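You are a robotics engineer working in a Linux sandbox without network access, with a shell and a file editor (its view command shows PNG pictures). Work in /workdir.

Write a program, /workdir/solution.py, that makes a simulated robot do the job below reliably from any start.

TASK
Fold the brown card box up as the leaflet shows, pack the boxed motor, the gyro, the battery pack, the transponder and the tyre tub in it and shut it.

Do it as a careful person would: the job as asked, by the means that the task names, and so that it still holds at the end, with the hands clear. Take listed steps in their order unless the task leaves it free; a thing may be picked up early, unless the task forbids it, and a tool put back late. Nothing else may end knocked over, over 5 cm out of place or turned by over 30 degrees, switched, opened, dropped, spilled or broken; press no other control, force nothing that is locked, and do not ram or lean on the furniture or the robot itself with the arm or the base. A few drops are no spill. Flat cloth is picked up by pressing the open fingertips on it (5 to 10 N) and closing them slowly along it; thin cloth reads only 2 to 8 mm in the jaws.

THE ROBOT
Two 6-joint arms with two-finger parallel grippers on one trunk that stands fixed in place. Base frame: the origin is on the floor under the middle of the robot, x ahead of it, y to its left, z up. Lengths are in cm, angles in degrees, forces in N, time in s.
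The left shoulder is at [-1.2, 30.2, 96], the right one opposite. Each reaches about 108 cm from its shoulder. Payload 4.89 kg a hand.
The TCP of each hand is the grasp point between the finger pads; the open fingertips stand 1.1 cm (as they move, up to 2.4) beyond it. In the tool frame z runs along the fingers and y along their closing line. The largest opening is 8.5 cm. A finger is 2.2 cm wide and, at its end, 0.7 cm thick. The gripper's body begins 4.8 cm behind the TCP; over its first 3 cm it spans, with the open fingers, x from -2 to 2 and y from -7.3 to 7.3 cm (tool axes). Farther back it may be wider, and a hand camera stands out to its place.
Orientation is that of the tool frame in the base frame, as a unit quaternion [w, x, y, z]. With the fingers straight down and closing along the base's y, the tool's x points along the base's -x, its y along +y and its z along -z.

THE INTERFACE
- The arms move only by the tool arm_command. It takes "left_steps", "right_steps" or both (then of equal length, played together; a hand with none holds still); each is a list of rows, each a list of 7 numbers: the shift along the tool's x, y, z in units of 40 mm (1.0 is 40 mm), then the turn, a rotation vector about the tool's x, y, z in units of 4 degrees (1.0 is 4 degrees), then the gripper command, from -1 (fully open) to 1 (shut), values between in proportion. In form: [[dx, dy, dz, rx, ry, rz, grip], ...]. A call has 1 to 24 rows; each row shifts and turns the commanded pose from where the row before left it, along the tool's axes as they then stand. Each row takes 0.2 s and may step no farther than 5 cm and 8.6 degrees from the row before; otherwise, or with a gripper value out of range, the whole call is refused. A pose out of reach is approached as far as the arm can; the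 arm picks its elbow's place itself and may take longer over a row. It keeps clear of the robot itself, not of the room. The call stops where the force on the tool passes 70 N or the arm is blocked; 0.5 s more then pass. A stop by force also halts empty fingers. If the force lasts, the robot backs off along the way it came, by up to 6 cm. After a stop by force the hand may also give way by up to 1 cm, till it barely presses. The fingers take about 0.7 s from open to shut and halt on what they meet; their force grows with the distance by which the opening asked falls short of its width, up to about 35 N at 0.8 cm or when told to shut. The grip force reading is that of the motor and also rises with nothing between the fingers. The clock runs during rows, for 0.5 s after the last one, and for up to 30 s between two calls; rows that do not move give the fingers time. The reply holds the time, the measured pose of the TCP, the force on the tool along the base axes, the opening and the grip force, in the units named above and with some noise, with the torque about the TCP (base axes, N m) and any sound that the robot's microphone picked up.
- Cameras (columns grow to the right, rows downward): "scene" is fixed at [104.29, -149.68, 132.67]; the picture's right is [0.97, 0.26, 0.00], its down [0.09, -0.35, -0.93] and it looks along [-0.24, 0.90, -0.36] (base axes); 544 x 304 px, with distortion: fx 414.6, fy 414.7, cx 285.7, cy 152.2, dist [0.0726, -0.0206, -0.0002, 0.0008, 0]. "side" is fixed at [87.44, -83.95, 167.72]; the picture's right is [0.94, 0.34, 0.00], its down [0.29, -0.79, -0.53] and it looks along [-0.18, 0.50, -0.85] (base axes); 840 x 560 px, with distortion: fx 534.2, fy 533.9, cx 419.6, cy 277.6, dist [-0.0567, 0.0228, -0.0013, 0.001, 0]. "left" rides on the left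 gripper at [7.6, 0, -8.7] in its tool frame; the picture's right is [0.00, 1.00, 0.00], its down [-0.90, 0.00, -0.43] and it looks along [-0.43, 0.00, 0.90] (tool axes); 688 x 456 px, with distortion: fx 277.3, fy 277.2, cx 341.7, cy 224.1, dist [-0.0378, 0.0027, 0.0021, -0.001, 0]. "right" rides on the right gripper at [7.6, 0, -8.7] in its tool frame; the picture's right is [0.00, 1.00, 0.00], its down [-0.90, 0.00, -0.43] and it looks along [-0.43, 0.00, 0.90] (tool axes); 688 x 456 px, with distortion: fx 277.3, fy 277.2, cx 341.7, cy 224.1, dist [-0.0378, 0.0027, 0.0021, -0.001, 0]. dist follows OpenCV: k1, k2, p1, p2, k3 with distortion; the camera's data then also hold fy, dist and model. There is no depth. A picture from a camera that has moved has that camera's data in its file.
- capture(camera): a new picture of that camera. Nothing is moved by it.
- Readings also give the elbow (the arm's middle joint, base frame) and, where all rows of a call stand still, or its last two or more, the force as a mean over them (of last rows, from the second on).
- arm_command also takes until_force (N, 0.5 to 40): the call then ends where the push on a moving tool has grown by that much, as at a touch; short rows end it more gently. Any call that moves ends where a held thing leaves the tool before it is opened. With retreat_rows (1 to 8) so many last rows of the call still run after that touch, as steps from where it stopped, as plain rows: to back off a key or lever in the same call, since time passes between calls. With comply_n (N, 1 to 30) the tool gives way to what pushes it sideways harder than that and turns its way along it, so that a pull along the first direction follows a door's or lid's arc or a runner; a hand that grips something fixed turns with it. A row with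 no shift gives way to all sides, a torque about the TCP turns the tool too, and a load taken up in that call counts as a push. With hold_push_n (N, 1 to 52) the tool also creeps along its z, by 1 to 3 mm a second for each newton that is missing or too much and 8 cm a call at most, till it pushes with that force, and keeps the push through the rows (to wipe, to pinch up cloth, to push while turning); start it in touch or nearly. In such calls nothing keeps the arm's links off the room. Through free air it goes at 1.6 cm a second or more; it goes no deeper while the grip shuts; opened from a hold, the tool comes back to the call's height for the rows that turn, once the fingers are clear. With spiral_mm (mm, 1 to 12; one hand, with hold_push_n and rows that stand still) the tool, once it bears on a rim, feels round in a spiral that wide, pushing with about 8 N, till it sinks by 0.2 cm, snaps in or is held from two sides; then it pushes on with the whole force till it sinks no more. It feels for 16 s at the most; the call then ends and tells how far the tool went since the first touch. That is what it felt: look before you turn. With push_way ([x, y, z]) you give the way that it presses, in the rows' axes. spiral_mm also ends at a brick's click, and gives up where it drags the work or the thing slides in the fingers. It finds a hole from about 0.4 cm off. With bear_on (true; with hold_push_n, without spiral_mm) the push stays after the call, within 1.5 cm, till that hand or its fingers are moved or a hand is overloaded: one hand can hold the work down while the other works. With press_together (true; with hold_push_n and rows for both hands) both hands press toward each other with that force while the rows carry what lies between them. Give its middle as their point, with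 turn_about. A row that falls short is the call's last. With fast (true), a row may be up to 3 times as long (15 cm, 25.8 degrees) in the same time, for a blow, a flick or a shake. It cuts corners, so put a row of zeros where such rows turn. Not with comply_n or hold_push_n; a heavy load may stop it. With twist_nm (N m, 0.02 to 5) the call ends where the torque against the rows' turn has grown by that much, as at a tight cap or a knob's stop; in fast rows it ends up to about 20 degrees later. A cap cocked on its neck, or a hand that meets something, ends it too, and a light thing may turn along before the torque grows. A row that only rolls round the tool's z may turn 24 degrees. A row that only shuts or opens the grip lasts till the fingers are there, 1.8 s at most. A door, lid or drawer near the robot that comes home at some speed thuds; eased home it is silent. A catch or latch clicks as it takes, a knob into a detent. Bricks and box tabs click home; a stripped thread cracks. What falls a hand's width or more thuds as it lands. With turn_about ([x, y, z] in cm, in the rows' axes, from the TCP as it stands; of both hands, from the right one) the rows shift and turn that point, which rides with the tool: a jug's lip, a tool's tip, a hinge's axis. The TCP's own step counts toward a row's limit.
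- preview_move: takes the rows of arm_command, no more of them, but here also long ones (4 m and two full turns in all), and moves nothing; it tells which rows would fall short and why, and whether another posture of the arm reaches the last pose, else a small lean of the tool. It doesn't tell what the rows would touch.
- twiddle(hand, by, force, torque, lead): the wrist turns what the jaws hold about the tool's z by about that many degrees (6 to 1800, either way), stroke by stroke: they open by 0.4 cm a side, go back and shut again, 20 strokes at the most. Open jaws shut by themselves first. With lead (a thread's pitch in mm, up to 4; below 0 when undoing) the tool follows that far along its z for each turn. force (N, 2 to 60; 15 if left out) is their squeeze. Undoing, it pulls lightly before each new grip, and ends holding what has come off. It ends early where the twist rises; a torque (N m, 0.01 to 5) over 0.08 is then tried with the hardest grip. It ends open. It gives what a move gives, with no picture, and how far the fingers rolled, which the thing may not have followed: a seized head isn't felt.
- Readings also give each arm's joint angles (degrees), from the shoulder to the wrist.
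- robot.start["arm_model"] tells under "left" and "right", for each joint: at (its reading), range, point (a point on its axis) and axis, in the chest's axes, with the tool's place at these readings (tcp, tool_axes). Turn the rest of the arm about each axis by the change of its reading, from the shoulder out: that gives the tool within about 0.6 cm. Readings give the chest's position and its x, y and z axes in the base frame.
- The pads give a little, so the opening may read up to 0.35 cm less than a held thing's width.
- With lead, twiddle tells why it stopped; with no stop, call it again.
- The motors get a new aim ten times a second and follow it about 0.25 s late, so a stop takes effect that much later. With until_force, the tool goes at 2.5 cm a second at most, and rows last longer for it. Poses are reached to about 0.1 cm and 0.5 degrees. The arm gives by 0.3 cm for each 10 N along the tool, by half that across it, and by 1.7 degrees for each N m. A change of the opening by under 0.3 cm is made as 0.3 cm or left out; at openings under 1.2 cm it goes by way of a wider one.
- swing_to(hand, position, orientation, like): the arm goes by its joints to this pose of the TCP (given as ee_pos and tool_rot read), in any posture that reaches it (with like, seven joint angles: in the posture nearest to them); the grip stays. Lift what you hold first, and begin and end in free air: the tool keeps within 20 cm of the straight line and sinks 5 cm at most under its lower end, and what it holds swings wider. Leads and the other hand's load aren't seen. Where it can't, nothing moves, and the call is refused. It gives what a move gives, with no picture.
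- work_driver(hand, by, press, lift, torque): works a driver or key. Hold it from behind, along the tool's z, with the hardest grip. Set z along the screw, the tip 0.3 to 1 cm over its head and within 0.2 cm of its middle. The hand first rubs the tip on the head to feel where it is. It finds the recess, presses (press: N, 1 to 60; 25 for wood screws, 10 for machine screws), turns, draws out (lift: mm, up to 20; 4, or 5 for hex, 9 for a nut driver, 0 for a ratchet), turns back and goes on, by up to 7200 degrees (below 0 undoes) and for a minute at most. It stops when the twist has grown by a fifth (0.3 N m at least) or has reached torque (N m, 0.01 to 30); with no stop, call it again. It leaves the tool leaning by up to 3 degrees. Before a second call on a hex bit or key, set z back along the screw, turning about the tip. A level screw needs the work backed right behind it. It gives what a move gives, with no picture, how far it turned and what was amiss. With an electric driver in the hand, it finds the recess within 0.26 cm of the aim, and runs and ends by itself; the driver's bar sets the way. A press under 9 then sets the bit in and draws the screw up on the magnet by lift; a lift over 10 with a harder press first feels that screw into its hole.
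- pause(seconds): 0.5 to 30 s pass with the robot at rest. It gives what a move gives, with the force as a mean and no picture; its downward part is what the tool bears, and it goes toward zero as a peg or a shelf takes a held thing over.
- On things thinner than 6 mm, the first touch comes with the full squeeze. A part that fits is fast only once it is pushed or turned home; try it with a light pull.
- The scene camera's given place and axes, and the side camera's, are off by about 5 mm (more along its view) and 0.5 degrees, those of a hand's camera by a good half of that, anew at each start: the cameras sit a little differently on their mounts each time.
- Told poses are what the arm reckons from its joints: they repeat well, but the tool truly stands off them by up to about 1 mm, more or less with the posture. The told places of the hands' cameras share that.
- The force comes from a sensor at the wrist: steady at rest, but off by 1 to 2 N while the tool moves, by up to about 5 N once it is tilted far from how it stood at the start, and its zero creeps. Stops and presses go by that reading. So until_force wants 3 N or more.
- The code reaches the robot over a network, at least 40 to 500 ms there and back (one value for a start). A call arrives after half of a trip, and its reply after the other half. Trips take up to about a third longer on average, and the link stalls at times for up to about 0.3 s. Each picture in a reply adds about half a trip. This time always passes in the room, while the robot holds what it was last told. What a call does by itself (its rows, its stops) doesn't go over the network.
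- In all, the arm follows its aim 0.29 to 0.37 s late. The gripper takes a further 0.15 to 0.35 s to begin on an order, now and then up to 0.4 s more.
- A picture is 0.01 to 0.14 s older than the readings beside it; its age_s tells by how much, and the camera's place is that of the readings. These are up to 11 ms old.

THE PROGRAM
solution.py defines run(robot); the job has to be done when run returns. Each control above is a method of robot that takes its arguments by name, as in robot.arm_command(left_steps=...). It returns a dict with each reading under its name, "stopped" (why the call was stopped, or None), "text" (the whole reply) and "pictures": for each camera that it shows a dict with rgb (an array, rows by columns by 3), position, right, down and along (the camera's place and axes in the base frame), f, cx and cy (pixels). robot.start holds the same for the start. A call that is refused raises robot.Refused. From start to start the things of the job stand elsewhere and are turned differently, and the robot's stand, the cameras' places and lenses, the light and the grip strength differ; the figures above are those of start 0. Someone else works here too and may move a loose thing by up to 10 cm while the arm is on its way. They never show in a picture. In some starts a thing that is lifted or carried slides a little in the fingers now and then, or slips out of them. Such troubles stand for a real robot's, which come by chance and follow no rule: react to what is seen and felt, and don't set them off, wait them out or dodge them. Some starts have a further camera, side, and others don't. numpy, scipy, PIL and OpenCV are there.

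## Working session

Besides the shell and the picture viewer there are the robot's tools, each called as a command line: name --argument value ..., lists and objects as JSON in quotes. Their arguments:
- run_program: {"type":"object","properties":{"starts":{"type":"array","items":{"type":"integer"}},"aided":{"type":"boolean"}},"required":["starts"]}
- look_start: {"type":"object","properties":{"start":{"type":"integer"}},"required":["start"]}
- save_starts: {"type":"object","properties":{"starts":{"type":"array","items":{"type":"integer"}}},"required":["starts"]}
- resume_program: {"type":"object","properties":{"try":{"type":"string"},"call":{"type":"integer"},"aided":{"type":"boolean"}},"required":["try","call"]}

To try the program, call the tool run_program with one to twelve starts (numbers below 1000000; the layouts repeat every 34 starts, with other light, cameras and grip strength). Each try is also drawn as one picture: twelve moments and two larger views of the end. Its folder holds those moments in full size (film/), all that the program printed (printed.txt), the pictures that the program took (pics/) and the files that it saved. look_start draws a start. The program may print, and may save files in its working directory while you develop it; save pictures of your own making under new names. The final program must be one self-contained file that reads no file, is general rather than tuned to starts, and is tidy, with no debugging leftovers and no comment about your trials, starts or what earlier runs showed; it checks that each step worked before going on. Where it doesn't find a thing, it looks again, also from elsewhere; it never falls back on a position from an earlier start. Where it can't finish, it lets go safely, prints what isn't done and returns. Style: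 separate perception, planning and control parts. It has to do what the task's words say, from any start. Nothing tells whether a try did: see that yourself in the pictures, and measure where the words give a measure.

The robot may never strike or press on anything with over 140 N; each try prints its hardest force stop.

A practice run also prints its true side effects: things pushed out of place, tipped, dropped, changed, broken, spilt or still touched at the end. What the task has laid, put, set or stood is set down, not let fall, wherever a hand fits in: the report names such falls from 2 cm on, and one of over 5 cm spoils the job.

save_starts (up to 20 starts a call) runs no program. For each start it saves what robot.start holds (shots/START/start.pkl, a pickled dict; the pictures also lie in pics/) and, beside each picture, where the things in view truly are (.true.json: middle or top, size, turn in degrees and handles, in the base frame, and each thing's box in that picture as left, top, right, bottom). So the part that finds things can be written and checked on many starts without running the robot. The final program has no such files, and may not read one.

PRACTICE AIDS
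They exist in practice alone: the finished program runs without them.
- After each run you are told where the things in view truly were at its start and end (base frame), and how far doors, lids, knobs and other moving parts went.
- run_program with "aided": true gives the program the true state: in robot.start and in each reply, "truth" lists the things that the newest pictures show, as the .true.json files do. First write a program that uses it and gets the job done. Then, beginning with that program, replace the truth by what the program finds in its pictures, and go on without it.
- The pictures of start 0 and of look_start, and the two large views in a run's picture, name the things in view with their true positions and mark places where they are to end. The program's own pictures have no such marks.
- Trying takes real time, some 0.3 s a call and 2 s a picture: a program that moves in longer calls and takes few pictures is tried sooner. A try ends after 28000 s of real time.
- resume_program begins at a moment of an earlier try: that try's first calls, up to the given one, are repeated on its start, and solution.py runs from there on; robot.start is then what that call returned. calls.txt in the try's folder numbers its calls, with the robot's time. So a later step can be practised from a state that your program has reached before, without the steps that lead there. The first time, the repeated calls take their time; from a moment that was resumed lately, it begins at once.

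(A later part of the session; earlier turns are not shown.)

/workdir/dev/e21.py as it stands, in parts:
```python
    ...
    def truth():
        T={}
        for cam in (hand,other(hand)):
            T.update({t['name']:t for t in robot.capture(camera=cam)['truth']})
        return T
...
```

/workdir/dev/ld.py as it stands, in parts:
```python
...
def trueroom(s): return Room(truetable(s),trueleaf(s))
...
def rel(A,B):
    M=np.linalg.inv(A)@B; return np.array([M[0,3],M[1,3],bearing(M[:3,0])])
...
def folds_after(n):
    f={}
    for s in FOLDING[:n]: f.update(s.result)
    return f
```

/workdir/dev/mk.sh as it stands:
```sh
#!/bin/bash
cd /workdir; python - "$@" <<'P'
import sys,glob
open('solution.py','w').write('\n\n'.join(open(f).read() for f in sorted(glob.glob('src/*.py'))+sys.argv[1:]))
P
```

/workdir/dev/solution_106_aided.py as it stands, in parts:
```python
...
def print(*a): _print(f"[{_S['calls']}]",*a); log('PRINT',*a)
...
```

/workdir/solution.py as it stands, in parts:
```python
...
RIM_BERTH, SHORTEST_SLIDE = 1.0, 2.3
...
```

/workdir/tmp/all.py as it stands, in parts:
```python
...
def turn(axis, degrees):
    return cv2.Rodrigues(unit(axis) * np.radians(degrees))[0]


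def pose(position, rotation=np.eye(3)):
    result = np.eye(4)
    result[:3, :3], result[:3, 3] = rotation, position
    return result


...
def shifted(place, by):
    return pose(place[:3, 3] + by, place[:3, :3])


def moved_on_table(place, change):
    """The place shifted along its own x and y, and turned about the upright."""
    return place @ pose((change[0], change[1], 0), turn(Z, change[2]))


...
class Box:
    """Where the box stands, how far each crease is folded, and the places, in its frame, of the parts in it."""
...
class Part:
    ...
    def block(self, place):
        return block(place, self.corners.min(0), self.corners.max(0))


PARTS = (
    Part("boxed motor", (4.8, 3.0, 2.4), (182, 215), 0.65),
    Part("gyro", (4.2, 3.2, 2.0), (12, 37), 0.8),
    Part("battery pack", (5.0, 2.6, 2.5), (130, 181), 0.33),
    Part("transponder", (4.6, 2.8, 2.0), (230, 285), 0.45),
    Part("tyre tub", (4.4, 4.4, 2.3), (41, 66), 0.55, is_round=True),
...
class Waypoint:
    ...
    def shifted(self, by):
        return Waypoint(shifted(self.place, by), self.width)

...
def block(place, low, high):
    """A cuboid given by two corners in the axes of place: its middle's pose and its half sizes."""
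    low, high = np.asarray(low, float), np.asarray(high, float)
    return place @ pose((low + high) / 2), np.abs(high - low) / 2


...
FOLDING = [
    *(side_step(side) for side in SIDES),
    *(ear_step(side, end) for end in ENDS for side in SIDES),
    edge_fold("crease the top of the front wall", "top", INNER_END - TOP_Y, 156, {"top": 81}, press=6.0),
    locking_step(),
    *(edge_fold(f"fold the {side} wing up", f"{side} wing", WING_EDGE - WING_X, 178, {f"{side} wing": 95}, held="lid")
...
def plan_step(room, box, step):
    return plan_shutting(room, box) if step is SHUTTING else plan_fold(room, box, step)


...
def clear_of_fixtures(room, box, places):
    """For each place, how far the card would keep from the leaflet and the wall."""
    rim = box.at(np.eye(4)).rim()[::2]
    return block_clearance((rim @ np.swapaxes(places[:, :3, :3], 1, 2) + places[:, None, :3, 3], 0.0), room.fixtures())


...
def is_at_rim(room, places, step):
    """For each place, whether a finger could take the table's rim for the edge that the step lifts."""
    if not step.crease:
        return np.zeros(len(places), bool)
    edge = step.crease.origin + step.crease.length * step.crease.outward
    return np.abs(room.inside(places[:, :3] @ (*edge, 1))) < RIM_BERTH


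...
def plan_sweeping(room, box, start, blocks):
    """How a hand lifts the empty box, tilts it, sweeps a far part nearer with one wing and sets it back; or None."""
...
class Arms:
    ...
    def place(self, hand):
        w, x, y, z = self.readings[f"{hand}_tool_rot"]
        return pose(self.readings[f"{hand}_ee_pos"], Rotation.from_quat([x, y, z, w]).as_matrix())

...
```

```bash
cd /workdir; cat tmp/f0.txt tmp/f1.txt | sed 's/Mishap: //g; s/cal4 //g' | cut -c1-600; cat dev/fake.py | head -70; for r in 103_start604 106_start616 103_start606; do grep -E "slide|plan_place|Mishap|drag|carry_out ==" runs/$r/log.txt | cut -c1-130 | tail -14; echo; done
```

```text
0 tyrL0h5>7,5 Sr53,15,0 Sr51,14,1 r3 r4 r2 r4 r3 r4 r3 r4 Sr48,12,1 r3 l3 l4 gyrR15h8@-1,3,1 batR15h8@4,3,1 traR0h8@4,-2,1 boxR30h8@-1,-2,-1 tyrR0h8@-6,1,1 l3 l3 OK | sim 1030 calls 323 pics 69 cpu 67
11 tyrR0h5>7,31 Sl42,14,22 Sr39,12,24 Sr38,12,24 r3 l4 r0 l0 r2 l2 l3 l4 r3 r4 Sl52,13,29 r3 boxL30h8@4,3,-1 batL15h8@-1,3,-1 Dgyrl56>80,34 Dgyrl38>78,32 gyrL44h5>75,21 gyrL0h8@4,-2,-1 traL30h8@-1,-2,-1 tyrR0h5>27,21 tyrL0h8@-6,0,0 r3 r3 OK | sim 1131 calls 364 pics 79 cpu 118
4 tyrR0h5>7,31 Sl42,14,22 Sr39,12,24 Sr38,12,24 r3 l4 r0 l0 r2 l2 l3 l4 r3 r4 Sl52,14,29 r3 boxL15h8@4,3,-1 gyrL30h8@4,-2,1 traR15h8@-1,3,-1 tyrR44h8@-6,0,-0 [no hand can take the battery pack.] [Stopped: no success in 8 tries. Not done: pack the battery pack; raise the lid; shut the b] | sim 1186 calls 401 pics 96 cpu 210
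28 traR0h5>9,29 tyrR0h5>7,21 Sl43,15,14 Sl39,14,23 Sr38,14,25 r3 l4 r0 tyrR0h5>19,27 Sr38,9,12 Sl38,8,10 l3 r2 l3 l3 l4 r3 Sl42,14,20 r4 r4 Sl42,14,20 traR0h8@4,3,-1 batL30h8@4,-2,-1 boxL30h8@-1,-2,1 tyrR0h8@-6,1,-0 [no hand can take the gyro.] [Stopped: no success in 8 tries. Not done: pack the gyro; raise the lid; shut the box.] | sim 1343 calls 449 pics 104 cpu 151
import sys,pickle,time,os; os.environ.setdefault('OMP_NUM_THREADS','1'); os.environ.setdefault('OPENBLAS_NUM_THREADS','1')
exec(open('/workdir/dev/ld.py').read())
class Fake:
    class Refused(Exception): pass
    def __init__(s,start):
        s.start=pickle.load(open(f'/workdir/shots/{start}/start.pkl','rb')); s.t=0; s.calls=0; s.pics=0; s.room=trueroom(start); t=truth(start)
        s.T={h:pose(s.start[h+'_ee_pos'],Rotation.from_quat(np.roll(s.start[h+'_tool_rot'],-1)).as_matrix()) for h in HANDS}
        s.w={h:8.5 for h in HANDS}; P=lambda n:pose([*t[n]['centre'][:2],74],turn(Z,t[n]['yaw']))
        s.box=P('brown card box'); s.parts={p:P(p.name) for p in PARTS}; s.held={}; s.extra={h:np.zeros(3) for h in HANDS}; s.thick=0; s.sliding=None; s.log=[]
    def tip(s,h): return carry(s.T[h],tip_length(s.w[h])*Z)
    def rep(s,stopped=None):
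        r=dict(stopped=stopped,text='',clock=s.t)
        for h,T in s.T.items():
            q=joints_for(h,[T],slack=1.5)[0]; assert not np.isnan(q).any(),(h,T)
            r.update({h+'_ee_pos':T[:3,3].copy(),h+'_tool_rot':np.roll(Rotation.from_matrix(T[:3,:3]).as_quat(),1),h+'_width':s.held[h][2] if h in s.held else s.w[h],
              h+'_force':[0,0,0],h+'_joint angles':[*q[:2],0,*q[2:]],h+'_grasp_force':0})
        return r
    def arm_command(s,left_steps=None,right_steps=None,until_force=None,**kw):
        s.calls+=1
        for h,rows in(('left',left_steps),('right',right_steps)):
            if not rows: continue
            assert len(rows)<=24
            for r in rows:
                r=np.array(r); assert np.linalg.norm(r[:3])*4<=5 and np.linalg.norm(r[3:6])*4<=8.6,r
                if until_force==4 and r is not None and s.held.get(h,[0])[0] and (s.T[h]@s.held[h][1])[2,3]<74.2: break
                s.T[h]=s.T[h]@pose(r[:3]*4,Rotation.from_rotvec(np.radians(r[3:6]*4)).as_matrix()); s.w[h]=(1-r[6])*4.25
                if h in s.held and s.w[h]>.5:
                    p,M,_=s.held.pop(h)
                    if p: Q=s.T[h]@M; s.parts[p]=pose([*Q[:2,3],74],turn(Z,bearing(Q[:3,0])))
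                elif h not in s.held and s.w[h]<.1:
                    for p,Q in s.parts.items():
                        if np.linalg.norm(s.tip(h)-Q[:3,3]-Z)<2.2: s.held[h]=(p,np.linalg.inv(s.T[h])@Q,3.)
                    b=carry(np.linalg.inv(s.box),s.tip(h))
                    if np.linalg.norm(b[:2]-(0,-7.3))<.9 and b[2]<3.2: s.held[h]=(None,None,.93)
            n=len(rows)
        s.t+=.2*n+.8
        return s.rep("force" if until_force and until_force<6 else None)
    def capture(s,camera): s.pics+=1; return dict(text='',pictures={camera:None})
def fake_run(start,mode=""):
    f=Fake(start); saved=dict(m.__dict__); J=m.Job; H=m.Hands; keep=(J.slide,J.carry_out,J.take_up,H.lift_edge,m.Arms.press); log=f.log
    class Pic:
        def __init__(s,c,*a): s.camera=c
    m.Picture=Pic; m.find_room=lambda p:f.room; m.find_leaflet=lambda *a:f.room.leaflet
    m.find_box=lambda p,r,last=None:(last.at(f.box) if last else Box(f.box)) if p else None; m.track_box=lambda p,r,b:b.at(f.box); m.has_moved=lambda *a:False; m.calibrate=lambda p,r,b,mo:(log.append(f'cal{len(p)}') or b,True)
    m.find_part=lambda p,r,b,part,*a:f.parts[part] if p else None; m.fold_state=lambda p,r,b,n,o:{k:b.folds[k] for k in o[0]}
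    m.usual_warmths=lambda *a:{}; H.lift_edge=lambda s,h,c,place,*a:(place,True); m.Arms.press=lambda *a,**k:True
    def slide(s,sl):
        a,b=sl.path[1].place,sl.path[-2].place; M=b@np.linalg.inv(a); old=f.box
        new=M@f.box if s.box.is_locked else pose(f.box[:3,3]+.74*(b-a)[:3,3],turn(Z,.38*bearing(M[:3,0]))@f.box[:3,:3])
        def fb(p,r,last=None): f.box=new; return last.at(new) if p else None
        m.find_box=fb; keep[0](s,sl); r=rel(f.room.table,new); log.append(f'S{sl.hand[0]}{r[0]:.0f},{r[1]:.0f},{wrapped(r[2]-90):.0f}')
    def move_part(s,t):
        into_box=t.goal[2,3]>74.1
        r=rel(f.room.table,t.goal); lean=np.degrees(np.arccos(-t.grasp.place[2,2]))
        log.append(f"{t.part.name[:3]}{t.hand[0].upper()}{lean:.0f}h{t.height:.0f}"+('@%.0f,%.0f,%.0f'%tuple(rel(f.box,t.goal)*(1,1,1/90)) if into_box else f'>{r[0]:.0f},{r[1]:.0f}')); keep[1](s,t)
    dr=H.drag
    def drag(s,h,path,force,step):
        dr(s,h,path,force,step)
        if force==DRAG_FORCE:
            p=min(f.parts,key=lambda p:np.linalg.norm(f.parts[p][:3,3]-path[0].place[:3,3])); f.parts[p]=shifted(f.parts[p],.7*(path[-1].place-path[0].place)[:3,3])
            log.append(f"D{p.name[:3]}{h[0]}{np.degrees(np.arccos(-path[0].place[2,2])):.0f}>%.0f,%.0f"%tuple(rel(f.room.table,f.parts[p])[:2]))
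    H.drag=drag
    def take_up(s,st):
        t=keep[2](s,st); log.append(t.hand[0]+'%.0f'%(np.degrees(np.arccos(min(1,-t.hold.place[2,2])))/10)); return t
    J.slide,J.carry_out,J.take_up=slide,move_part,take_up
    m.print=lambda t:log.append('['+t[:90]+']') if 'folded, p' not in t else log.append('OK')
    t=time.time(); pn,ini,si=J.pack_next,J.__init__,J.settle_in; fn=f'/workdir/tmp/pk{start}.pkl'
    if mode=='save':
        def pack_next(s):
            pickle.dump((f.T,f.w,f.box,{p.name:q for p,q in f.parts.items()},s.box.folds),open(fn,'wb')); raise SystemExit
[515 1534s] slide TROUBLE the box is not between the fingers
[515 1534s] PRINT Mishap: the box is not between the fingers.
[520 1546s] plan_place -> 2 steps (40.0,15.1,120) cpu5
[524 1573s] carry_out ======== transponder right lean 30 h8.5 (13.1,35.5,87) > (40.0,19.9,30) {}
[539 1618s] carry_out ======== boxed motor left lean 30 h8.5 (84.0,5.8,55) > (37.6,12.4,30) {}
[552 1654s] carry_out ======== gyro left lean 44 h5.0 (81.7,34.5,25) > (61.0,23.0,25) {}
[564 1690s] carry_out ======== gyro left lean 0 h8.5 (61.8,23.3,48) > (35.0,17.0,30) {}
[605 1802s] carry_out ======== battery pack left lean 44 h5.0 (76.6,33.8,141) > (59.0,23.0,141) {}
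[618 1836s] carry_out ======== battery pack left lean 0 h8.5 (59.1,22.7,138) > (42.7,15.3,-150) {}
[624 1850s] PRINT Mishap: the fingers did not close on the battery pack.
[632 1876s] carry_out ======== battery pack left lean 30 h8.5 (53.6,30.7,143) > (42.8,15.2,-150) {}
[645 1915s] carry_out ======== tyre tub right lean 15 h8.5 (11.1,21.0,0) > (42.6,9.8,-0) {}
[692 2047s] PRINT Mishap: stopped in row 6 (left hand): the force on the tool passed its limit at 70 N (the readings are from afte
[706 2091s] PRINT Mishap: the card has not stayed as it should on trying to shut the box.

[146 416s] slide -> (38.9,12.8,117)boxerr [0.09 0.06] 0.1 cpu1
[146 416s] slide right from (38.9,12.8,117)
[156 438s] slide -> (38.5,13.1,118)boxerr [0.14 0.11] -0.6 cpu1
[380 1033s] slide left from (38.8,13.7,118)
[414 1125s] slide -> (38.8,13.6,119)boxerr [0.1  0.19] -0.6 cpu1
[418 1133s] plan_place -> 2 steps (38.7,13.5,118) cpu7
[421 1161s] carry_out ======== transponder right lean 0 h8.5 (16.4,27.3,2) > (33.8,15.5,28) {}
[435 1198s] carry_out ======== boxed motor left lean 15 h8.5 (74.7,7.6,107) > (38.9,18.3,28) {}
[448 1230s] carry_out ======== gyro left lean 30 h8.5 (84.2,16.2,31) > (41.4,13.6,28) {}
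[476 1292s] PRINT Mishap: the battery pack is not in sight.
[485 1320s] carry_out ======== battery pack left lean 44 h8.5 (75.3,36.1,-65) > (57.0,21.0,-65) {}
[497 1349s] PRINT Mishap: the battery pack is not in sight.
[504 1371s] carry_out ======== battery pack left lean 0 h8.5 (57.0,21.5,-96) > (36.4,10.8,-151) {}
[517 1410s] carry_out ======== tyre tub right lean 0 h8.5 (6.9,21.0,0) > (41.2,8.2,-1) {}

[108 325s] slide -> (37.4,14.0,117)boxerr [ 0.14 -0.36] -0.5 cpu1
[419 1223s] slide left from (38.3,14.8,117)
[452 1316s] slide -> (38.1,14.4,117)boxerr [ 0.26 -0.26] -0.4 cpu1
[456 1324s] plan_place -> 2 steps (52.0,13.5,117) cpu6
[456 1324s] slide left from (38.0,14.4,117)
[473 1364s] slide -> (51.9,13.6,117)boxerr [ 0.15 -0.1 ] -0.4 cpu0
[474 1369s] carry_out ======== battery pack left lean 30 h8.5 (83.3,16.0,47) > (47.0,15.7,27) {}
[488 1406s] carry_out ======== gyro left lean 44 h5.0 (77.0,35.2,-17) > (69.0,21.0,-17) {}
[502 1443s] PRINT Mishap: the gyro is not in sight.
[510 1471s] carry_out ======== gyro left lean 0 h8.5 (69.0,21.0,-17) > (52.2,18.3,27) {}
[522 1502s] carry_out ======== boxed motor left lean 30 h8.5 (85.2,8.5,-34) > (49.5,10.9,27) {}
[537 1547s] carry_out ======== transponder right lean 0 h5.0 (7.5,30.5,39) > (25.0,23.0,39) {}
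[550 1584s] carry_out ======== transponder left lean 0 h8.5 (25.2,23.0,42) > (54.7,13.6,27) {}
[565 1627s] carry_out ======== tyre tub left lean 0 h8.5 (69.4,6.9,130) > (54.2,8.2,117) {}
```

```bash
cd /workdir; sed -n 70,100p dev/fake.py; cat > dev/_a.py <<'E'
from ld import *
room=trueroom(4); t=truth(4); P=lambda n:pose([*t[n]['centre'][:2],74],turn(Z,t[n]['yaw']))
parts={p:P(p.name) for p in PARTS}; bat=PARTS[2]
print({p.name:rel(room.table,q) for p,q in parts.items()})
parts[PARTS[4]]=moved_on_table(room.table,(7,31,0))
blocks=[p.block(q) for p,q in parts.items() if p!=bat]
for spot in [(52,14,119),(52,13.5,117),(38,12,114),(38.8,13.7,118),(46,12,115)]:
    box=Box(moved_on_table(room.table,spot),folds_after(len(FOLDING))); t0=time.time()
    s=plan_sweeping(room,box,parts[bat],blocks)
    print(spot,bool(s),s and s.room,'fix',clear_of_fixtures(room,box,np.array([box.place,shifted(box.place,5.5*Z)])),'rim',[is_at_rim(room,box.place[None],st)[0] for st in FOLDING[-3:]],round(time.time()-t0))
box=Box(moved_on_table(room.table,(38,12,114)),folds_after(len(FOLDING)-1)); print(bool(plan_step(room,box,FOLDING[-1])))
E
cd dev; python _a.py
```

```text
            pickle.dump((f.T,f.w,f.box,{p.name:q for p,q in f.parts.items()},s.box.folds),open(fn,'wb')); raise SystemExit
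        J.pack_next=pack_next
    if mode=='load':
        f.T,f.w,f.box,parts,folds=pickle.load(open(fn,'rb')); f.parts={p:parts[p.name] for p in PARTS}; f.start.update(f.rep())
        def init(s,r): ini(s,r); s.box=Box(f.box,folds); s.loose=dict(f.parts); s.steps=list(m.CLOSING)
        J.__init__=init; J.settle_in=lambda s:None
    try: m.run(f)
    except SystemExit: pass
    finally:
        J.pack_next,J.__init__,J.settle_in=pn,ini,si; log[:]=[x for i,x in enumerate(log) if x not in log[max(0,i-2):i] or len(x)<4]
        H.drag=dr; J.slide,J.carry_out,J.take_up,H.lift_edge,m.Arms.press=keep; m.__dict__.update(saved)
        print(start,' '.join(log),f'| sim {f.t:.0f} calls {f.calls} pics {f.pics} cpu {time.time()-t:.0f}',flush=True)
if __name__=='__main__':
    for a in eval(sys.argv[1]): fake_run(a,*sys.argv[2:])
{'boxed motor': array([ 74.5,   7.4, 107. ]), 'gyro': array([  84.6,   15.8, -155. ]), 'battery pack': array([ 88.6,  41.4, -29. ]), 'transponder': array([16.6, 27.4,  0. ]), 'tyre tub': array([  15.2,   17.6, -156. ])}
(52, 14, 119) True 2.3872967835342775 fix [ 8.92 10.23] rim [np.False_, np.False_, np.True_] 2
(52, 13.5, 117) True 2.3872967835342775 fix [ 9.48 10.76] rim [np.False_, np.False_, np.True_] 3
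(38, 12, 114) True 2.3872967835342775 fix [11.1 12.3] rim [np.False_, np.False_, np.True_] 3
(38.8, 13.7, 118) True 2.3872967835342775 fix [ 9.25 10.54] rim [np.False_, np.False_, np.True_] 3
(46, 12, 115) True 2.3872967835342775 fix [11.05 12.26] rim [np.False_, np.False_, np.True_] 3
True
```

```bash
cd /workdir; dev/mk.sh; cp solution.py dev/solution_108.py
md5sum solution.py
```

```text
c3f5254f1c0678590cf787c97c8bb09a  solution.py
```

run_program --starts '[633,634,635,636,637,638,639,640,641,642,643,644]'

```text
start 633: the program ran to its end; ended at 1647 s after 529 calls; force stops 0; side effects: none; picture: runs/108_start633/film.png
truly, at the start (base frame, cm): brown card box middle [78.7, -31.0, 74.1], turned 39.0 degrees; boxed motor middle [109.5, -53.1, 75.2], turned -94.0 degrees; brown card box inside top [78.6, -30.8, 74.3], turned 39.0 degrees; gyro middle [101.1, -43.5, 75.0], turned -53.0 degrees; battery pack middle [97.0, -57.8, 75.2], turned 138.0 degrees; transponder middle [49.8, -7.0, 75.0], turned -167.0 degrees; tyre tub middle [65.8, 8.7, 75.1], turned -111.0 degrees; brown card box lid flap middle [60.8, -8.9, 74.1], turned to 0.0 degrees (shut 90.0, open 0.0); brown card box left side middle [69.2, -38.7, 74.1], turned to 0.0 degrees (shut 90.0, open 0.0); brown card box left back ear middle [63.0, -31.0, 74.1], turned to 0.0 degrees (shut 90.0, open 0.0); brown card box right lid wing middle [74.9, -8.6, 74.1], turned to 0.0 degrees (shut 90.0, open 0.0); brown card box lid middle [66.4, -15.9, 74.1], turned to 0.0 degrees (shut 90.0, open 0.0); brown card box left front ear middle [75.6, -46.4, 74.1], turned to -0.0 degrees (shut 90.0, open 0.0); brown card box left lid wing middle [57.6, -22.7, 74.1], turned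 to 0.0 degrees (shut 90.0, open 0.0); card box leaflet middle [89.8, -9.1, 88.5], turned -45.0 degrees
truly, at the end (base frame, cm): brown card box middle [67.4, -29.7, 74.1], turned 44.0 degrees; boxed motor middle [68.3, -32.5, 75.5], turned -46.0 degrees; brown card box inside top [67.3, -29.5, 74.3], turned 44.0 degrees; gyro middle [68.0, -24.3, 75.3], turned -46.0 degrees; battery pack middle [64.3, -28.1, 75.5], turned 134.0 degrees; transponder middle [71.9, -28.8, 75.3], turned 133.0 degrees; tyre tub middle [62.7, -33.4, 75.4], turned -97.0 degrees; brown card box right back ear middle [67.4, -19.8, 76.7], turned to 89.6 degrees (shut 90.0, open 0.0); brown card box right lid wing middle [73.6, -23.1, 77.0], turned to 96.2 degrees (shut 90.0, open 0.0); brown card box right side middle [74.4, -23.0, 76.7], turned to 89.6 degrees (shut 90.0, open 0.0); brown card box back wall middle [62.2, -24.2, 76.7], turned to 87.7 degrees (shut 90.0, open 0.0); brown card box lid middle [66.9, -29.1, 79.0], turned to 94.7 degrees (shut 90.0, open 0.0); card box leaflet middle [89.8, -9.1, 88.5], turned -45.0 degrees; brown card box left back ear middle [57.6, -29.2, 76.7], turned to 89.5 degrees (shut 90.0, open 0.0); brown card box right front ear middle [77.2, -30.1, 76.7], turned to 89.6 degrees (shut 90.0, open 0.0); brown card box wall top middle [72.3, -34.8, 79.3], turned to 89.9 degrees (shut 90.0, open 0.0)
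truly, parts that move: brown card box lid flap turns from 90 (shut) to 0 (open) degrees: 0 at the start, 0 to 94.1 on the way, 83.9 at the end; brown card box left side turns from 90 (shut) to 0 (open) degrees: 0 at the start, -0.1 to 148.9 on the way, 89.6 at the end; brown card box left back ear turns from 90 (shut) to 0 (open) degrees: 0 at the start, -45.8 to 164.5 on the way, 89.5 at the end; brown card box right lid wing turns from 90 (shut) to 0 (open) degrees: 0 at the start, 0 to 166.8 on the way, 96.2 at the end; brown card box lid turns from 90 (shut) to 0 (open) degrees: 0 at the start, -0.6 to 94.7 on the way, 94.7 at the end; brown card box left front ear turns from 90 (shut) to 0 (open) degrees: -0 at the start, -45.8 to 165.3 on the way, 89.6 at the end; brown card box left lid wing turns from 90 (shut) to 0 (open) degrees: 0 at the start, -0.3 to 168.7 on the way, 96.8 at the end; brown card box wall top turns from 90 (shut) to 0 (open) degrees: -0 at the start, -0 to 146.6 on the way, 89.9 at the end
Mishap: the fingers did not close on the gyro.
The box is folded, packed and shut.

start 634: the program ran to its end; ended at 1457 s after 512 calls; force stops 0; side effects: none; picture: runs/108_start634/film.png
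truly, at the start (base frame, cm): brown card box middle [73.9, -28.6, 74.1], turned 45.0 degrees; boxed motor middle [109.0, -40.3, 75.2], turned -117.0 degrees; brown card box inside top [73.8, -28.4, 74.3], turned 45.0 degrees; gyro middle [92.8, -47.9, 75.0], turned -28.0 degrees; battery pack middle [98.4, -43.9, 75.2], turned -67.0 degrees; transponder middle [44.8, 0.9, 75.0], turned 13.0 degrees; tyre tub middle [68.0, 5.6, 75.1], turned -26.0 degrees; brown card box right lid wing middle [67.8, -6.8, 74.1], turned to 0.0 degrees (shut 90.0, open 0.0); brown card box lid flap middle [53.8, -8.5, 74.1], turned to 0.0 degrees (shut 90.0, open 0.0); brown card box lid middle [60.2, -14.9, 74.1], turned to 0.0 degrees (shut 90.0, open 0.0); brown card box right back ear middle [75.5, -12.9, 74.1], turned to 0.0 degrees (shut 90.0, open 0.0); brown card box left side middle [65.3, -37.2, 74.1], turned to 0.0 degrees (shut 90.0, open 0.0); brown card box back wall middle [66.9, -21.5, 74.1], turned to -0.0 degrees (shut 90.0, open 0.0); card box leaflet middle [89.9, -8.8, 88.5], turned -45.0 degrees; brown card box left front ear middle [72.4, -44.3, 74.1], turned to -0.0 degrees (shut 90.0, open 0.0); brown card box left lid wing middle [52.1, -22.5, 74.1], turned to 0.0 degrees (shut 90.0, open 0.0)
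truly, at the end (base frame, cm): brown card box middle [66.7, -27.6, 74.1], turned 45.0 degrees; boxed motor middle [67.8, -30.2, 75.5], turned -46.0 degrees; brown card box inside top [66.6, -27.5, 74.3], turned 45.0 degrees; gyro middle [67.5, -22.5, 75.3], turned -45.0 degrees; battery pack middle [71.5, -26.4, 75.5], turned -46.0 degrees; transponder middle [63.6, -25.9, 75.3], turned -46.0 degrees; tyre tub middle [62.3, -30.8, 75.4], turned -62.0 degrees; brown card box right back ear middle [66.6, -17.7, 76.7], turned to 89.5 degrees (shut 90.0, open 0.0); brown card box right lid wing middle [72.8, -21.0, 77.1], turned to 96.9 degrees (shut 90.0, open 0.0); brown card box right side middle [73.6, -20.8, 76.7], turned to 89.5 degrees (shut 90.0, open 0.0); brown card box back wall middle [61.4, -22.2, 76.7], turned to 87.6 degrees (shut 90.0, open 0.0); brown card box lid middle [66.2, -27.1, 79.1], turned to 93.8 degrees (shut 90.0, open 0.0); card box leaflet middle [89.9, -8.8, 88.5], turned -45.0 degrees; brown card box left back ear middle [56.9, -27.3, 76.7], turned to 89.5 degrees (shut 90.0, open 0.0); brown card box right front ear middle [76.5, -27.9, 76.7], turned to 89.6 degrees (shut 90.0, open 0.0); brown card box wall top middle [71.7, -32.6, 79.3], turned to 90.0 degrees (shut 90.0, open 0.0)
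truly, parts that move: brown card box right lid wing turns from 90 (shut) to 0 (open) degrees: 0 at the start, 0 to 169.9 on the way, 96.9 at the end; brown card box lid flap turns from 90 (shut) to 0 (open) degrees: 0 at the start, 0 to 93.7 on the way, 85.3 at the end; brown card box lid turns from 90 (shut) to 0 (open) degrees: 0 at the start, -0.6 to 93.8 on the way, 93.8 at the end; brown card box right back ear turns from 90 (shut) to 0 (open) degrees: 0 at the start, -31 to 164.7 on the way, 89.5 at the end; brown card box left side turns from 90 (shut) to 0 (open) degrees: 0 at the start, -0.1 to 148.7 on the way, 89.6 at the end; brown card box back wall turns from 90 (shut) to 0 (open) degrees: -0 at the start, -0.2 to 90.6 on the way, 87.6 at the end; brown card box left front ear turns from 90 (shut) to 0 (open) degrees: -0 at the start, -44.4 to 163.9 on the way, 89.6 at the end; brown card box left lid wing turns from 90 (shut) to 0 (open) degrees: 0 at the start, -0.2 to 169.4 on the way, 96.6 at the end
Mishap: the box is not where it was.
The box is folded, packed and shut.

start 635: the program ran to its end; ended at 1457 s after 497 calls; force stops 0; side effects: none; picture: runs/108_start635/film.png
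truly, at the start (base frame, cm): brown card box middle [80.0, -28.9, 74.1], turned 55.0 degrees; boxed motor middle [95.0, -54.5, 75.2], turned -79.0 degrees; brown card box inside top [79.9, -28.8, 74.3], turned 55.0 degrees; gyro middle [88.6, -49.9, 75.0], turned -109.0 degrees; battery pack middle [106.2, -46.4, 75.2], turned -64.0 degrees; transponder middle [64.7, 18.0, 75.0], turned -111.0 degrees; tyre tub middle [62.2, 2.6, 75.1], turned 20.0 degrees; brown card box lid flap middle [56.8, -12.5, 74.1], turned to 0.0 degrees (shut 90.0, open 0.0); brown card box right lid wing middle [70.3, -8.4, 74.1], turned to 0.0 degrees (shut 90.0, open 0.0); brown card box lid middle [64.2, -17.6, 74.1], turned to 0.0 degrees (shut 90.0, open 0.0); brown card box left lid wing middle [57.5, -26.6, 74.1], turned to 0.0 degrees (shut 90.0, open 0.0); brown card box left back ear middle [64.9, -33.1, 74.1], turned to 0.0 degrees (shut 90.0, open 0.0); brown card box left side middle [73.0, -38.8, 74.1], turned to 0.0 degrees (shut 90.0, open 0.0); brown card box right back ear middle [78.9, -13.2, 74.1], turned to 0.0 degrees (shut 90.0, open 0.0); brown card box back wall middle [71.9, -23.1, 74.1], turned to -0.0 degrees (shut 90.0, open 0.0); card box leaflet middle [93.4, -5.6, 88.5], turned -45.0 degrees
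truly, at the end (base frame, cm): brown card box middle [72.4, -24.7, 74.1], turned 55.0 degrees; boxed motor middle [76.5, -22.8, 75.5], turned -36.0 degrees; brown card box inside top [72.3, -24.6, 74.3], turned 55.0 degrees; gyro middle [71.5, -19.4, 75.3], turned -35.0 degrees; battery pack middle [68.6, -23.7, 75.5], turned 144.0 degrees; transponder middle [73.9, -27.3, 75.3], turned -35.0 degrees; tyre tub middle [68.7, -29.5, 75.4], turned 35.0 degrees; brown card box left lid wing middle [66.8, -31.8, 77.0], turned to 96.0 degrees (shut 90.0, open 0.0); brown card box left side middle [66.9, -32.6, 76.7], turned to 90.4 degrees (shut 90.0, open 0.0); brown card box left back ear middle [62.7, -26.2, 76.7], turned to 89.5 degrees (shut 90.0, open 0.0); brown card box left front ear middle [74.3, -34.3, 76.7], turned to 89.6 degrees (shut 90.0, open 0.0); brown card box lid middle [71.8, -24.3, 79.0], turned to 94.6 degrees (shut 90.0, open 0.0); brown card box wall top middle [78.2, -28.8, 79.3], turned to 87.4 degrees (shut 90.0, open 0.0); brown card box back wall middle [66.3, -20.4, 76.7], turned to 87.7 degrees (shut 90.0, open 0.0); brown card box lid flap middle [77.6, -28.4, 76.6], turned to 84.2 degrees (shut 90.0, open 0.0); brown card box inner wall middle [77.9, -28.6, 76.8], turned to 92.6 degrees (shut 90.0, open 0.0)
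truly, parts that move: brown card box lid flap turns from 90 (shut) to 0 (open) degrees: 0 at the start, 0 to 95 on the way, 84.2 at the end; brown card box right lid wing turns from 90 (shut) to 0 (open) degrees: 0 at the start, 0 to 167.8 on the way, 96.2 at the end; brown card box lid turns from 90 (shut) to 0 (open) degrees: 0 at the start, -0.7 to 94.6 on the way, 94.6 at the end; brown card box left lid wing turns from 90 (shut) to 0 (open) degrees: 0 at the start, 0 to 167.5 on the way, 96 at the end; brown card box left back ear turns from 90 (shut) to 0 (open) degrees: 0 at the start, -43.7 to 164.6 on the way, 89.5 at the end; brown card box left side turns from 90 (shut) to 0 (open) degrees: 0 at the start, -0.1 to 148.4 on the way, 90.4 at the end; brown card box right back ear turns from 90 (shut) to 0 (open) degrees: 0 at the start, -36 to 164.1 on the way, 89.5 at the end; brown card box back wall turns from 90 (shut) to 0 (open) degrees: -0 at the start, -0.2 to 90.6 on the way, 87.7 at the end
Mishap: the fingers did not close on the transponder.
The box is folded, packed and shut.

start 636: the program ran to its end; ended at 1480 s after 516 calls; force stops 0; side effects: none; picture: runs/108_start636/film.png
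truly, at the start (base frame, cm): brown card box middle [76.5, -27.8, 74.1], turned 54.0 degrees; boxed motor middle [107.6, -32.2, 75.2], turned -26.0 degrees; brown card box inside top [76.4, -27.7, 74.3], turned 54.0 degrees; gyro middle [108.7, -48.5, 75.0], turned 81.0 degrees; battery pack middle [83.2, -55.4, 75.2], turned 150.0 degrees; transponder middle [49.7, 7.2, 75.0], turned -114.0 degrees; tyre tub middle [62.9, 3.4, 75.1], turned -85.0 degrees; brown card box left back ear middle [61.3, -31.8, 74.1], turned to 0.0 degrees (shut 90.0, open 0.0); brown card box right lid wing middle [67.1, -7.2, 74.1], turned to 0.0 degrees (shut 90.0, open 0.0); brown card box left side middle [69.3, -37.7, 74.1], turned to 0.0 degrees (shut 90.0, open 0.0); brown card box lid flap middle [53.5, -11.1, 74.1], turned to 0.0 degrees (shut 90.0, open 0.0); brown card box left lid wing middle [54.0, -25.2, 74.1], turned to 0.0 degrees (shut 90.0, open 0.0); brown card box lid middle [60.8, -16.4, 74.1], turned to 0.0 degrees (shut 90.0, open 0.0); brown card box left front ear middle [77.4, -43.6, 74.1], turned to -0.0 degrees (shut 90.0, open 0.0); brown card box right back ear middle [75.7, -12.1, 74.1], turned to 0.0 degrees (shut 90.0, open 0.0); card box leaflet middle [89.8, -9.1, 88.5], turned -45.0 degrees
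truly, at the end (base frame, cm): brown card box middle [66.1, -27.4, 74.1], turned 48.0 degrees; boxed motor middle [62.7, -26.0, 75.5], turned -43.0 degrees; brown card box inside top [65.9, -27.3, 74.3], turned 48.0 degrees; gyro middle [67.1, -30.0, 75.3], turned 138.0 degrees; battery pack middle [66.3, -22.2, 75.5], turned 139.0 degrees; transponder middle [71.0, -26.2, 75.3], turned -42.0 degrees; tyre tub middle [61.8, -31.6, 75.4], turned -85.0 degrees; brown card box left back ear middle [56.2, -27.8, 76.7], turned to 89.6 degrees (shut 90.0, open 0.0); brown card box left lid wing middle [59.7, -33.9, 77.2], turned to 95.5 degrees (shut 90.0, open 0.0); brown card box left side middle [59.6, -34.7, 76.7], turned to 89.4 degrees (shut 90.0, open 0.0); brown card box lid middle [65.5, -27.0, 79.1], turned to 93.3 degrees (shut 90.0, open 0.0); brown card box back wall middle [60.4, -22.4, 76.7], turned to 87.6 degrees (shut 90.0, open 0.0); brown card box left front ear middle [66.9, -37.2, 76.7], turned to 89.6 degrees (shut 90.0, open 0.0); brown card box wall top middle [71.4, -32.1, 79.3], turned to 88.1 degrees (shut 90.0, open 0.0); brown card box lid flap middle [70.8, -31.6, 76.9], turned to 85.7 degrees (shut 90.0, open 0.0); brown card box right lid wing middle [71.7, -20.4, 77.2], turned to 96.0 degrees (shut 90.0, open 0.0)
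truly, parts that move: brown card box left back ear turns from 90 (shut) to 0 (open) degrees: 0 at the start, -30.3 to 163.6 on the way, 89.6 at the end; brown card box right lid wing turns from 90 (shut) to 0 (open) degrees: 0 at the start, 0 to 167.4 on the way, 96 at the end; brown card box left side turns from 90 (shut) to 0 (open) degrees: 0 at the start, -0.1 to 145.9 on the way, 89.4 at the end; brown card box lid flap turns from 90 (shut) to 0 (open) degrees: 0 at the start, 0 to 93.9 on the way, 85.7 at the end; brown card box left lid wing turns from 90 (shut) to 0 (open) degrees: 0 at the start, 0 to 165.3 on the way, 95.5 at the end; brown card box lid turns from 90 (shut) to 0 (open) degrees: 0 at the start, -0.6 to 93.3 on the way, 93.3 at the end; brown card box left front ear turns from 90 (shut) to 0 (open) degrees: -0 at the start, -30.3 to 164.6 on the way, 89.6 at the end; brown card box right back ear turns from 90 (shut) to 0 (open) degrees: 0 at the start, -25.7 to 164.2 on the way, 89.6 at the end
The box is folded, packed and shut.

start 637: the program ran to its end; ended at 1256 s after 483 calls; force stops 0; side effects: none; picture: runs/108_start637/film.png
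truly, at the start (base frame, cm): brown card box middle [64.8, -24.8, 74.1], turned -133.0 degrees; boxed motor middle [99.1, -62.2, 75.2], turned -9.0 degrees; brown card box inside top [64.9, -24.9, 74.3], turned -133.0 degrees; gyro middle [102.4, -39.7, 75.0], turned 26.0 degrees; battery pack middle [96.6, -52.3, 75.2], turned -86.0 degrees; transponder middle [59.4, -0.8, 75.0], turned 39.0 degrees; tyre tub middle [41.3, 3.4, 75.1], turned -153.0 degrees; brown card box right side middle [56.5, -33.8, 74.1], turned to -0.0 degrees (shut 90.0, open 0.0); brown card box left front ear middle [65.7, -9.1, 74.1], turned to -0.0 degrees (shut 90.0, open 0.0); brown card box right front ear middle [49.1, -27.0, 74.1], turned to -0.0 degrees (shut 90.0, open 0.0); brown card box right back ear middle [63.8, -40.5, 74.1], turned to 0.0 degrees (shut 90.0, open 0.0); card box leaflet middle [86.1, -10.5, 88.5], turned -44.0 degrees; brown card box left side middle [73.0, -15.8, 74.1], turned to 0.0 degrees (shut 90.0, open 0.0); brown card box inner wall middle [53.2, -14.2, 74.1], turned to -0.0 degrees (shut 90.0, open 0.0); brown card box wall top middle [55.3, -16.1, 74.1], turned to -0.0 degrees (shut 90.0, open 0.0); brown card box front wall middle [57.4, -18.1, 74.1], turned to -0.0 degrees (shut 90.0, open 0.0)
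truly, at the end (base frame, cm): brown card box middle [53.1, -18.6, 74.1], turned -133.0 degrees; boxed motor middle [51.7, -15.8, 75.5], turned -42.0 degrees; brown card box inside top [53.3, -18.7, 74.3], turned -133.0 degrees; gyro middle [48.4, -20.3, 75.3], turned -42.0 degrees; battery pack middle [56.2, -20.1, 75.5], turned -43.0 degrees; transponder middle [53.1, -24.3, 75.3], turned -43.0 degrees; tyre tub middle [57.3, -14.7, 75.4], turned -150.0 degrees; brown card box left lid wing middle [59.6, -12.2, 77.1], turned to 94.9 degrees (shut 90.0, open 0.0); brown card box left side middle [59.7, -11.5, 76.7], turned to 89.7 degrees (shut 90.0, open 0.0); brown card box lid middle [53.6, -19.0, 79.0], turned to 94.1 degrees (shut 90.0, open 0.0); brown card box wall top middle [47.9, -13.7, 79.3], turned to 87.1 degrees (shut 90.0, open 0.0); brown card box left front ear middle [52.5, -8.8, 76.7], turned to 89.6 degrees (shut 90.0, open 0.0); brown card box left back ear middle [63.0, -18.4, 76.7], turned to 89.5 degrees (shut 90.0, open 0.0); brown card box lid flap middle [48.5, -14.3, 76.7], turned to 84.9 degrees (shut 90.0, open 0.0); brown card box inner wall middle [48.2, -14.0, 76.8], turned to 92.8 degrees (shut 90.0, open 0.0); brown card box front wall middle [47.7, -13.5, 76.7], turned to 89.5 degrees (shut 90.0, open 0.0)
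truly, parts that move: brown card box right side turns from 90 (shut) to 0 (open) degrees: -0 at the start, -0 to 147.2 on the way, 90.3 at the end; brown card box left front ear turns from 90 (shut) to 0 (open) degrees: -0 at the start, -29.8 to 162 on the way, 89.6 at the end; brown card box right front ear turns from 90 (shut) to 0 (open) degrees: -0 at the start, -38.8 to 164.4 on the way, 89.6 at the end; brown card box right back ear turns from 90 (shut) to 0 (open) degrees: 0 at the start, -38.8 to 164.5 on the way, 89.5 at the end; brown card box left side turns from 90 (shut) to 0 (open) degrees: 0 at the start, 0 to 145.3 on the way, 89.7 at the end; brown card box inner wall turns from 90 (shut) to 0 (open) degrees: -0 at the start, -0 to 109.1 on the way, 92.8 at the end; brown card box wall top turns from 90 (shut) to 0 (open) degrees: -0 at the start, -0 to 144.5 on the way, 87.1 at the end; brown card box front wall turns from 90 (shut) to 0 (open) degrees: -0 at the start, -0.2 to 90.5 on the way, 89.5 at the end
The box is folded, packed and shut.

start 638: the program ran to its end; ended at 2142 s after 714 calls; force stops 0; side effects: none; picture: runs/108_start638/film.png
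truly, at the start (base frame, cm): brown card box middle [73.4, 38.1, 74.1], turned 99.0 degrees; boxed motor middle [103.8, 25.7, 75.2], turned -127.0 degrees; brown card box inside top [73.2, 38.1, 74.3], turned 99.0 degrees; gyro middle [101.4, 54.7, 75.0], turned 35.0 degrees; battery pack middle [98.6, 62.8, 75.2], turned -40.0 degrees; transponder middle [32.6, 55.5, 75.0], turned 93.0 degrees; tyre tub middle [35.3, 36.9, 75.1], turned 73.0 degrees; brown card box right lid wing middle [52.1, 45.9, 74.1], turned to 0.0 degrees (shut 90.0, open 0.0); card box leaflet middle [70.0, 62.0, 88.5], turned 0.0 degrees; brown card box right back ear middle [61.7, 48.6, 74.1], turned to 0.0 degrees (shut 90.0, open 0.0); brown card box lid flap middle [45.4, 33.5, 74.1], turned to 0.0 degrees (shut 90.0, open 0.0); brown card box lid middle [54.2, 35.0, 74.1], turned to 0.0 degrees (shut 90.0, open 0.0); brown card box back wall middle [63.6, 36.5, 74.1], turned to -0.0 degrees (shut 90.0, open 0.0); brown card box left lid wing middle [55.7, 24.0, 74.1], turned to 0.0 degrees (shut 90.0, open 0.0); brown card box right side middle [71.5, 50.2, 74.1], turned to 0.0 degrees (shut 90.0, open 0.0); brown card box left back ear middle [65.6, 24.5, 74.1], turned to 0.0 degrees (shut 90.0, open 0.0)
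truly, at the end (base frame, cm): brown card box middle [60.6, 32.3, 74.1], turned 114.0 degrees; boxed motor middle [58.1, 29.7, 75.5], turned -156.0 degrees; brown card box inside top [60.4, 32.2, 74.3], turned 114.0 degrees; gyro middle [55.9, 34.8, 75.3], turned 24.0 degrees; battery pack middle [63.5, 32.4, 75.5], turned 24.0 degrees; transponder middle [60.8, 36.9, 75.3], turned 24.0 degrees; tyre tub middle [62.6, 27.1, 75.4], turned 64.0 degrees; brown card box left lid wing middle [63.8, 23.9, 77.0], turned to 96.8 degrees (shut 90.0, open 0.0); brown card box left side middle [64.5, 23.5, 76.7], turned to 89.9 degrees (shut 90.0, open 0.0); brown card box left back ear middle [56.9, 23.2, 76.7], turned to 89.5 degrees (shut 90.0, open 0.0); brown card box left front ear middle [69.8, 29.1, 76.7], turned to 89.6 degrees (shut 90.0, open 0.0); brown card box lid middle [59.9, 32.0, 78.9], turned to 94.8 degrees (shut 90.0, open 0.0); brown card box wall top middle [67.1, 35.2, 79.3], turned to 89.3 degrees (shut 90.0, open 0.0); brown card box back wall middle [53.7, 29.2, 76.7], turned to 87.7 degrees (shut 90.0, open 0.0); brown card box lid flap middle [66.3, 34.9, 76.5], turned to 83.7 degrees (shut 90.0, open 0.0); brown card box inner wall middle [66.8, 35.1, 76.7], turned to 90.9 degrees (shut 90.0, open 0.0)
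truly, parts that move: brown card box right lid wing turns from 90 (shut) to 0 (open) degrees: 0 at the start, 0 to 167.4 on the way, 96 at the end; brown card box right back ear turns from 90 (shut) to 0 (open) degrees: 0 at the start, -37.9 to 164.8 on the way, 89.5 at the end; brown card box lid flap turns from 90 (shut) to 0 (open) degrees: 0 at the start, -0.1 to 95.5 on the way, 83.7 at the end; brown card box lid turns from 90 (shut) to 0 (open) degrees: 0 at the start, -0.6 to 94.8 on the way, 94.8 at the end; brown card box back wall turns from 90 (shut) to 0 (open) degrees: -0 at the start, -0.3 to 90.6 on the way, 87.7 at the end; brown card box left lid wing turns from 90 (shut) to 0 (open) degrees: 0 at the start, 0 to 169.6 on the way, 96.8 at the end; brown card box right side turns from 90 (shut) to 0 (open) degrees: 0 at the start, 0 to 146.9 on the way, 90.2 at the end; brown card box left back ear turns from 90 (shut) to 0 (open) degrees: 0 at the start, -36.4 to 164.5 on the way, 89.5 at the end
Mishap: the finger does not meet the card's edge.
Mishap: the card has not stayed as it should on trying to fold the left side up.
Mishap: the finger does not meet the card's edge.
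Mishap: the card has not stayed as it should on trying to fold the left side up.
The box is folded, packed and shut.

start 639: the program ran to its end; ended at 1509 s after 501 calls; force stops 0; side effects: none; picture: runs/108_start639/film.png
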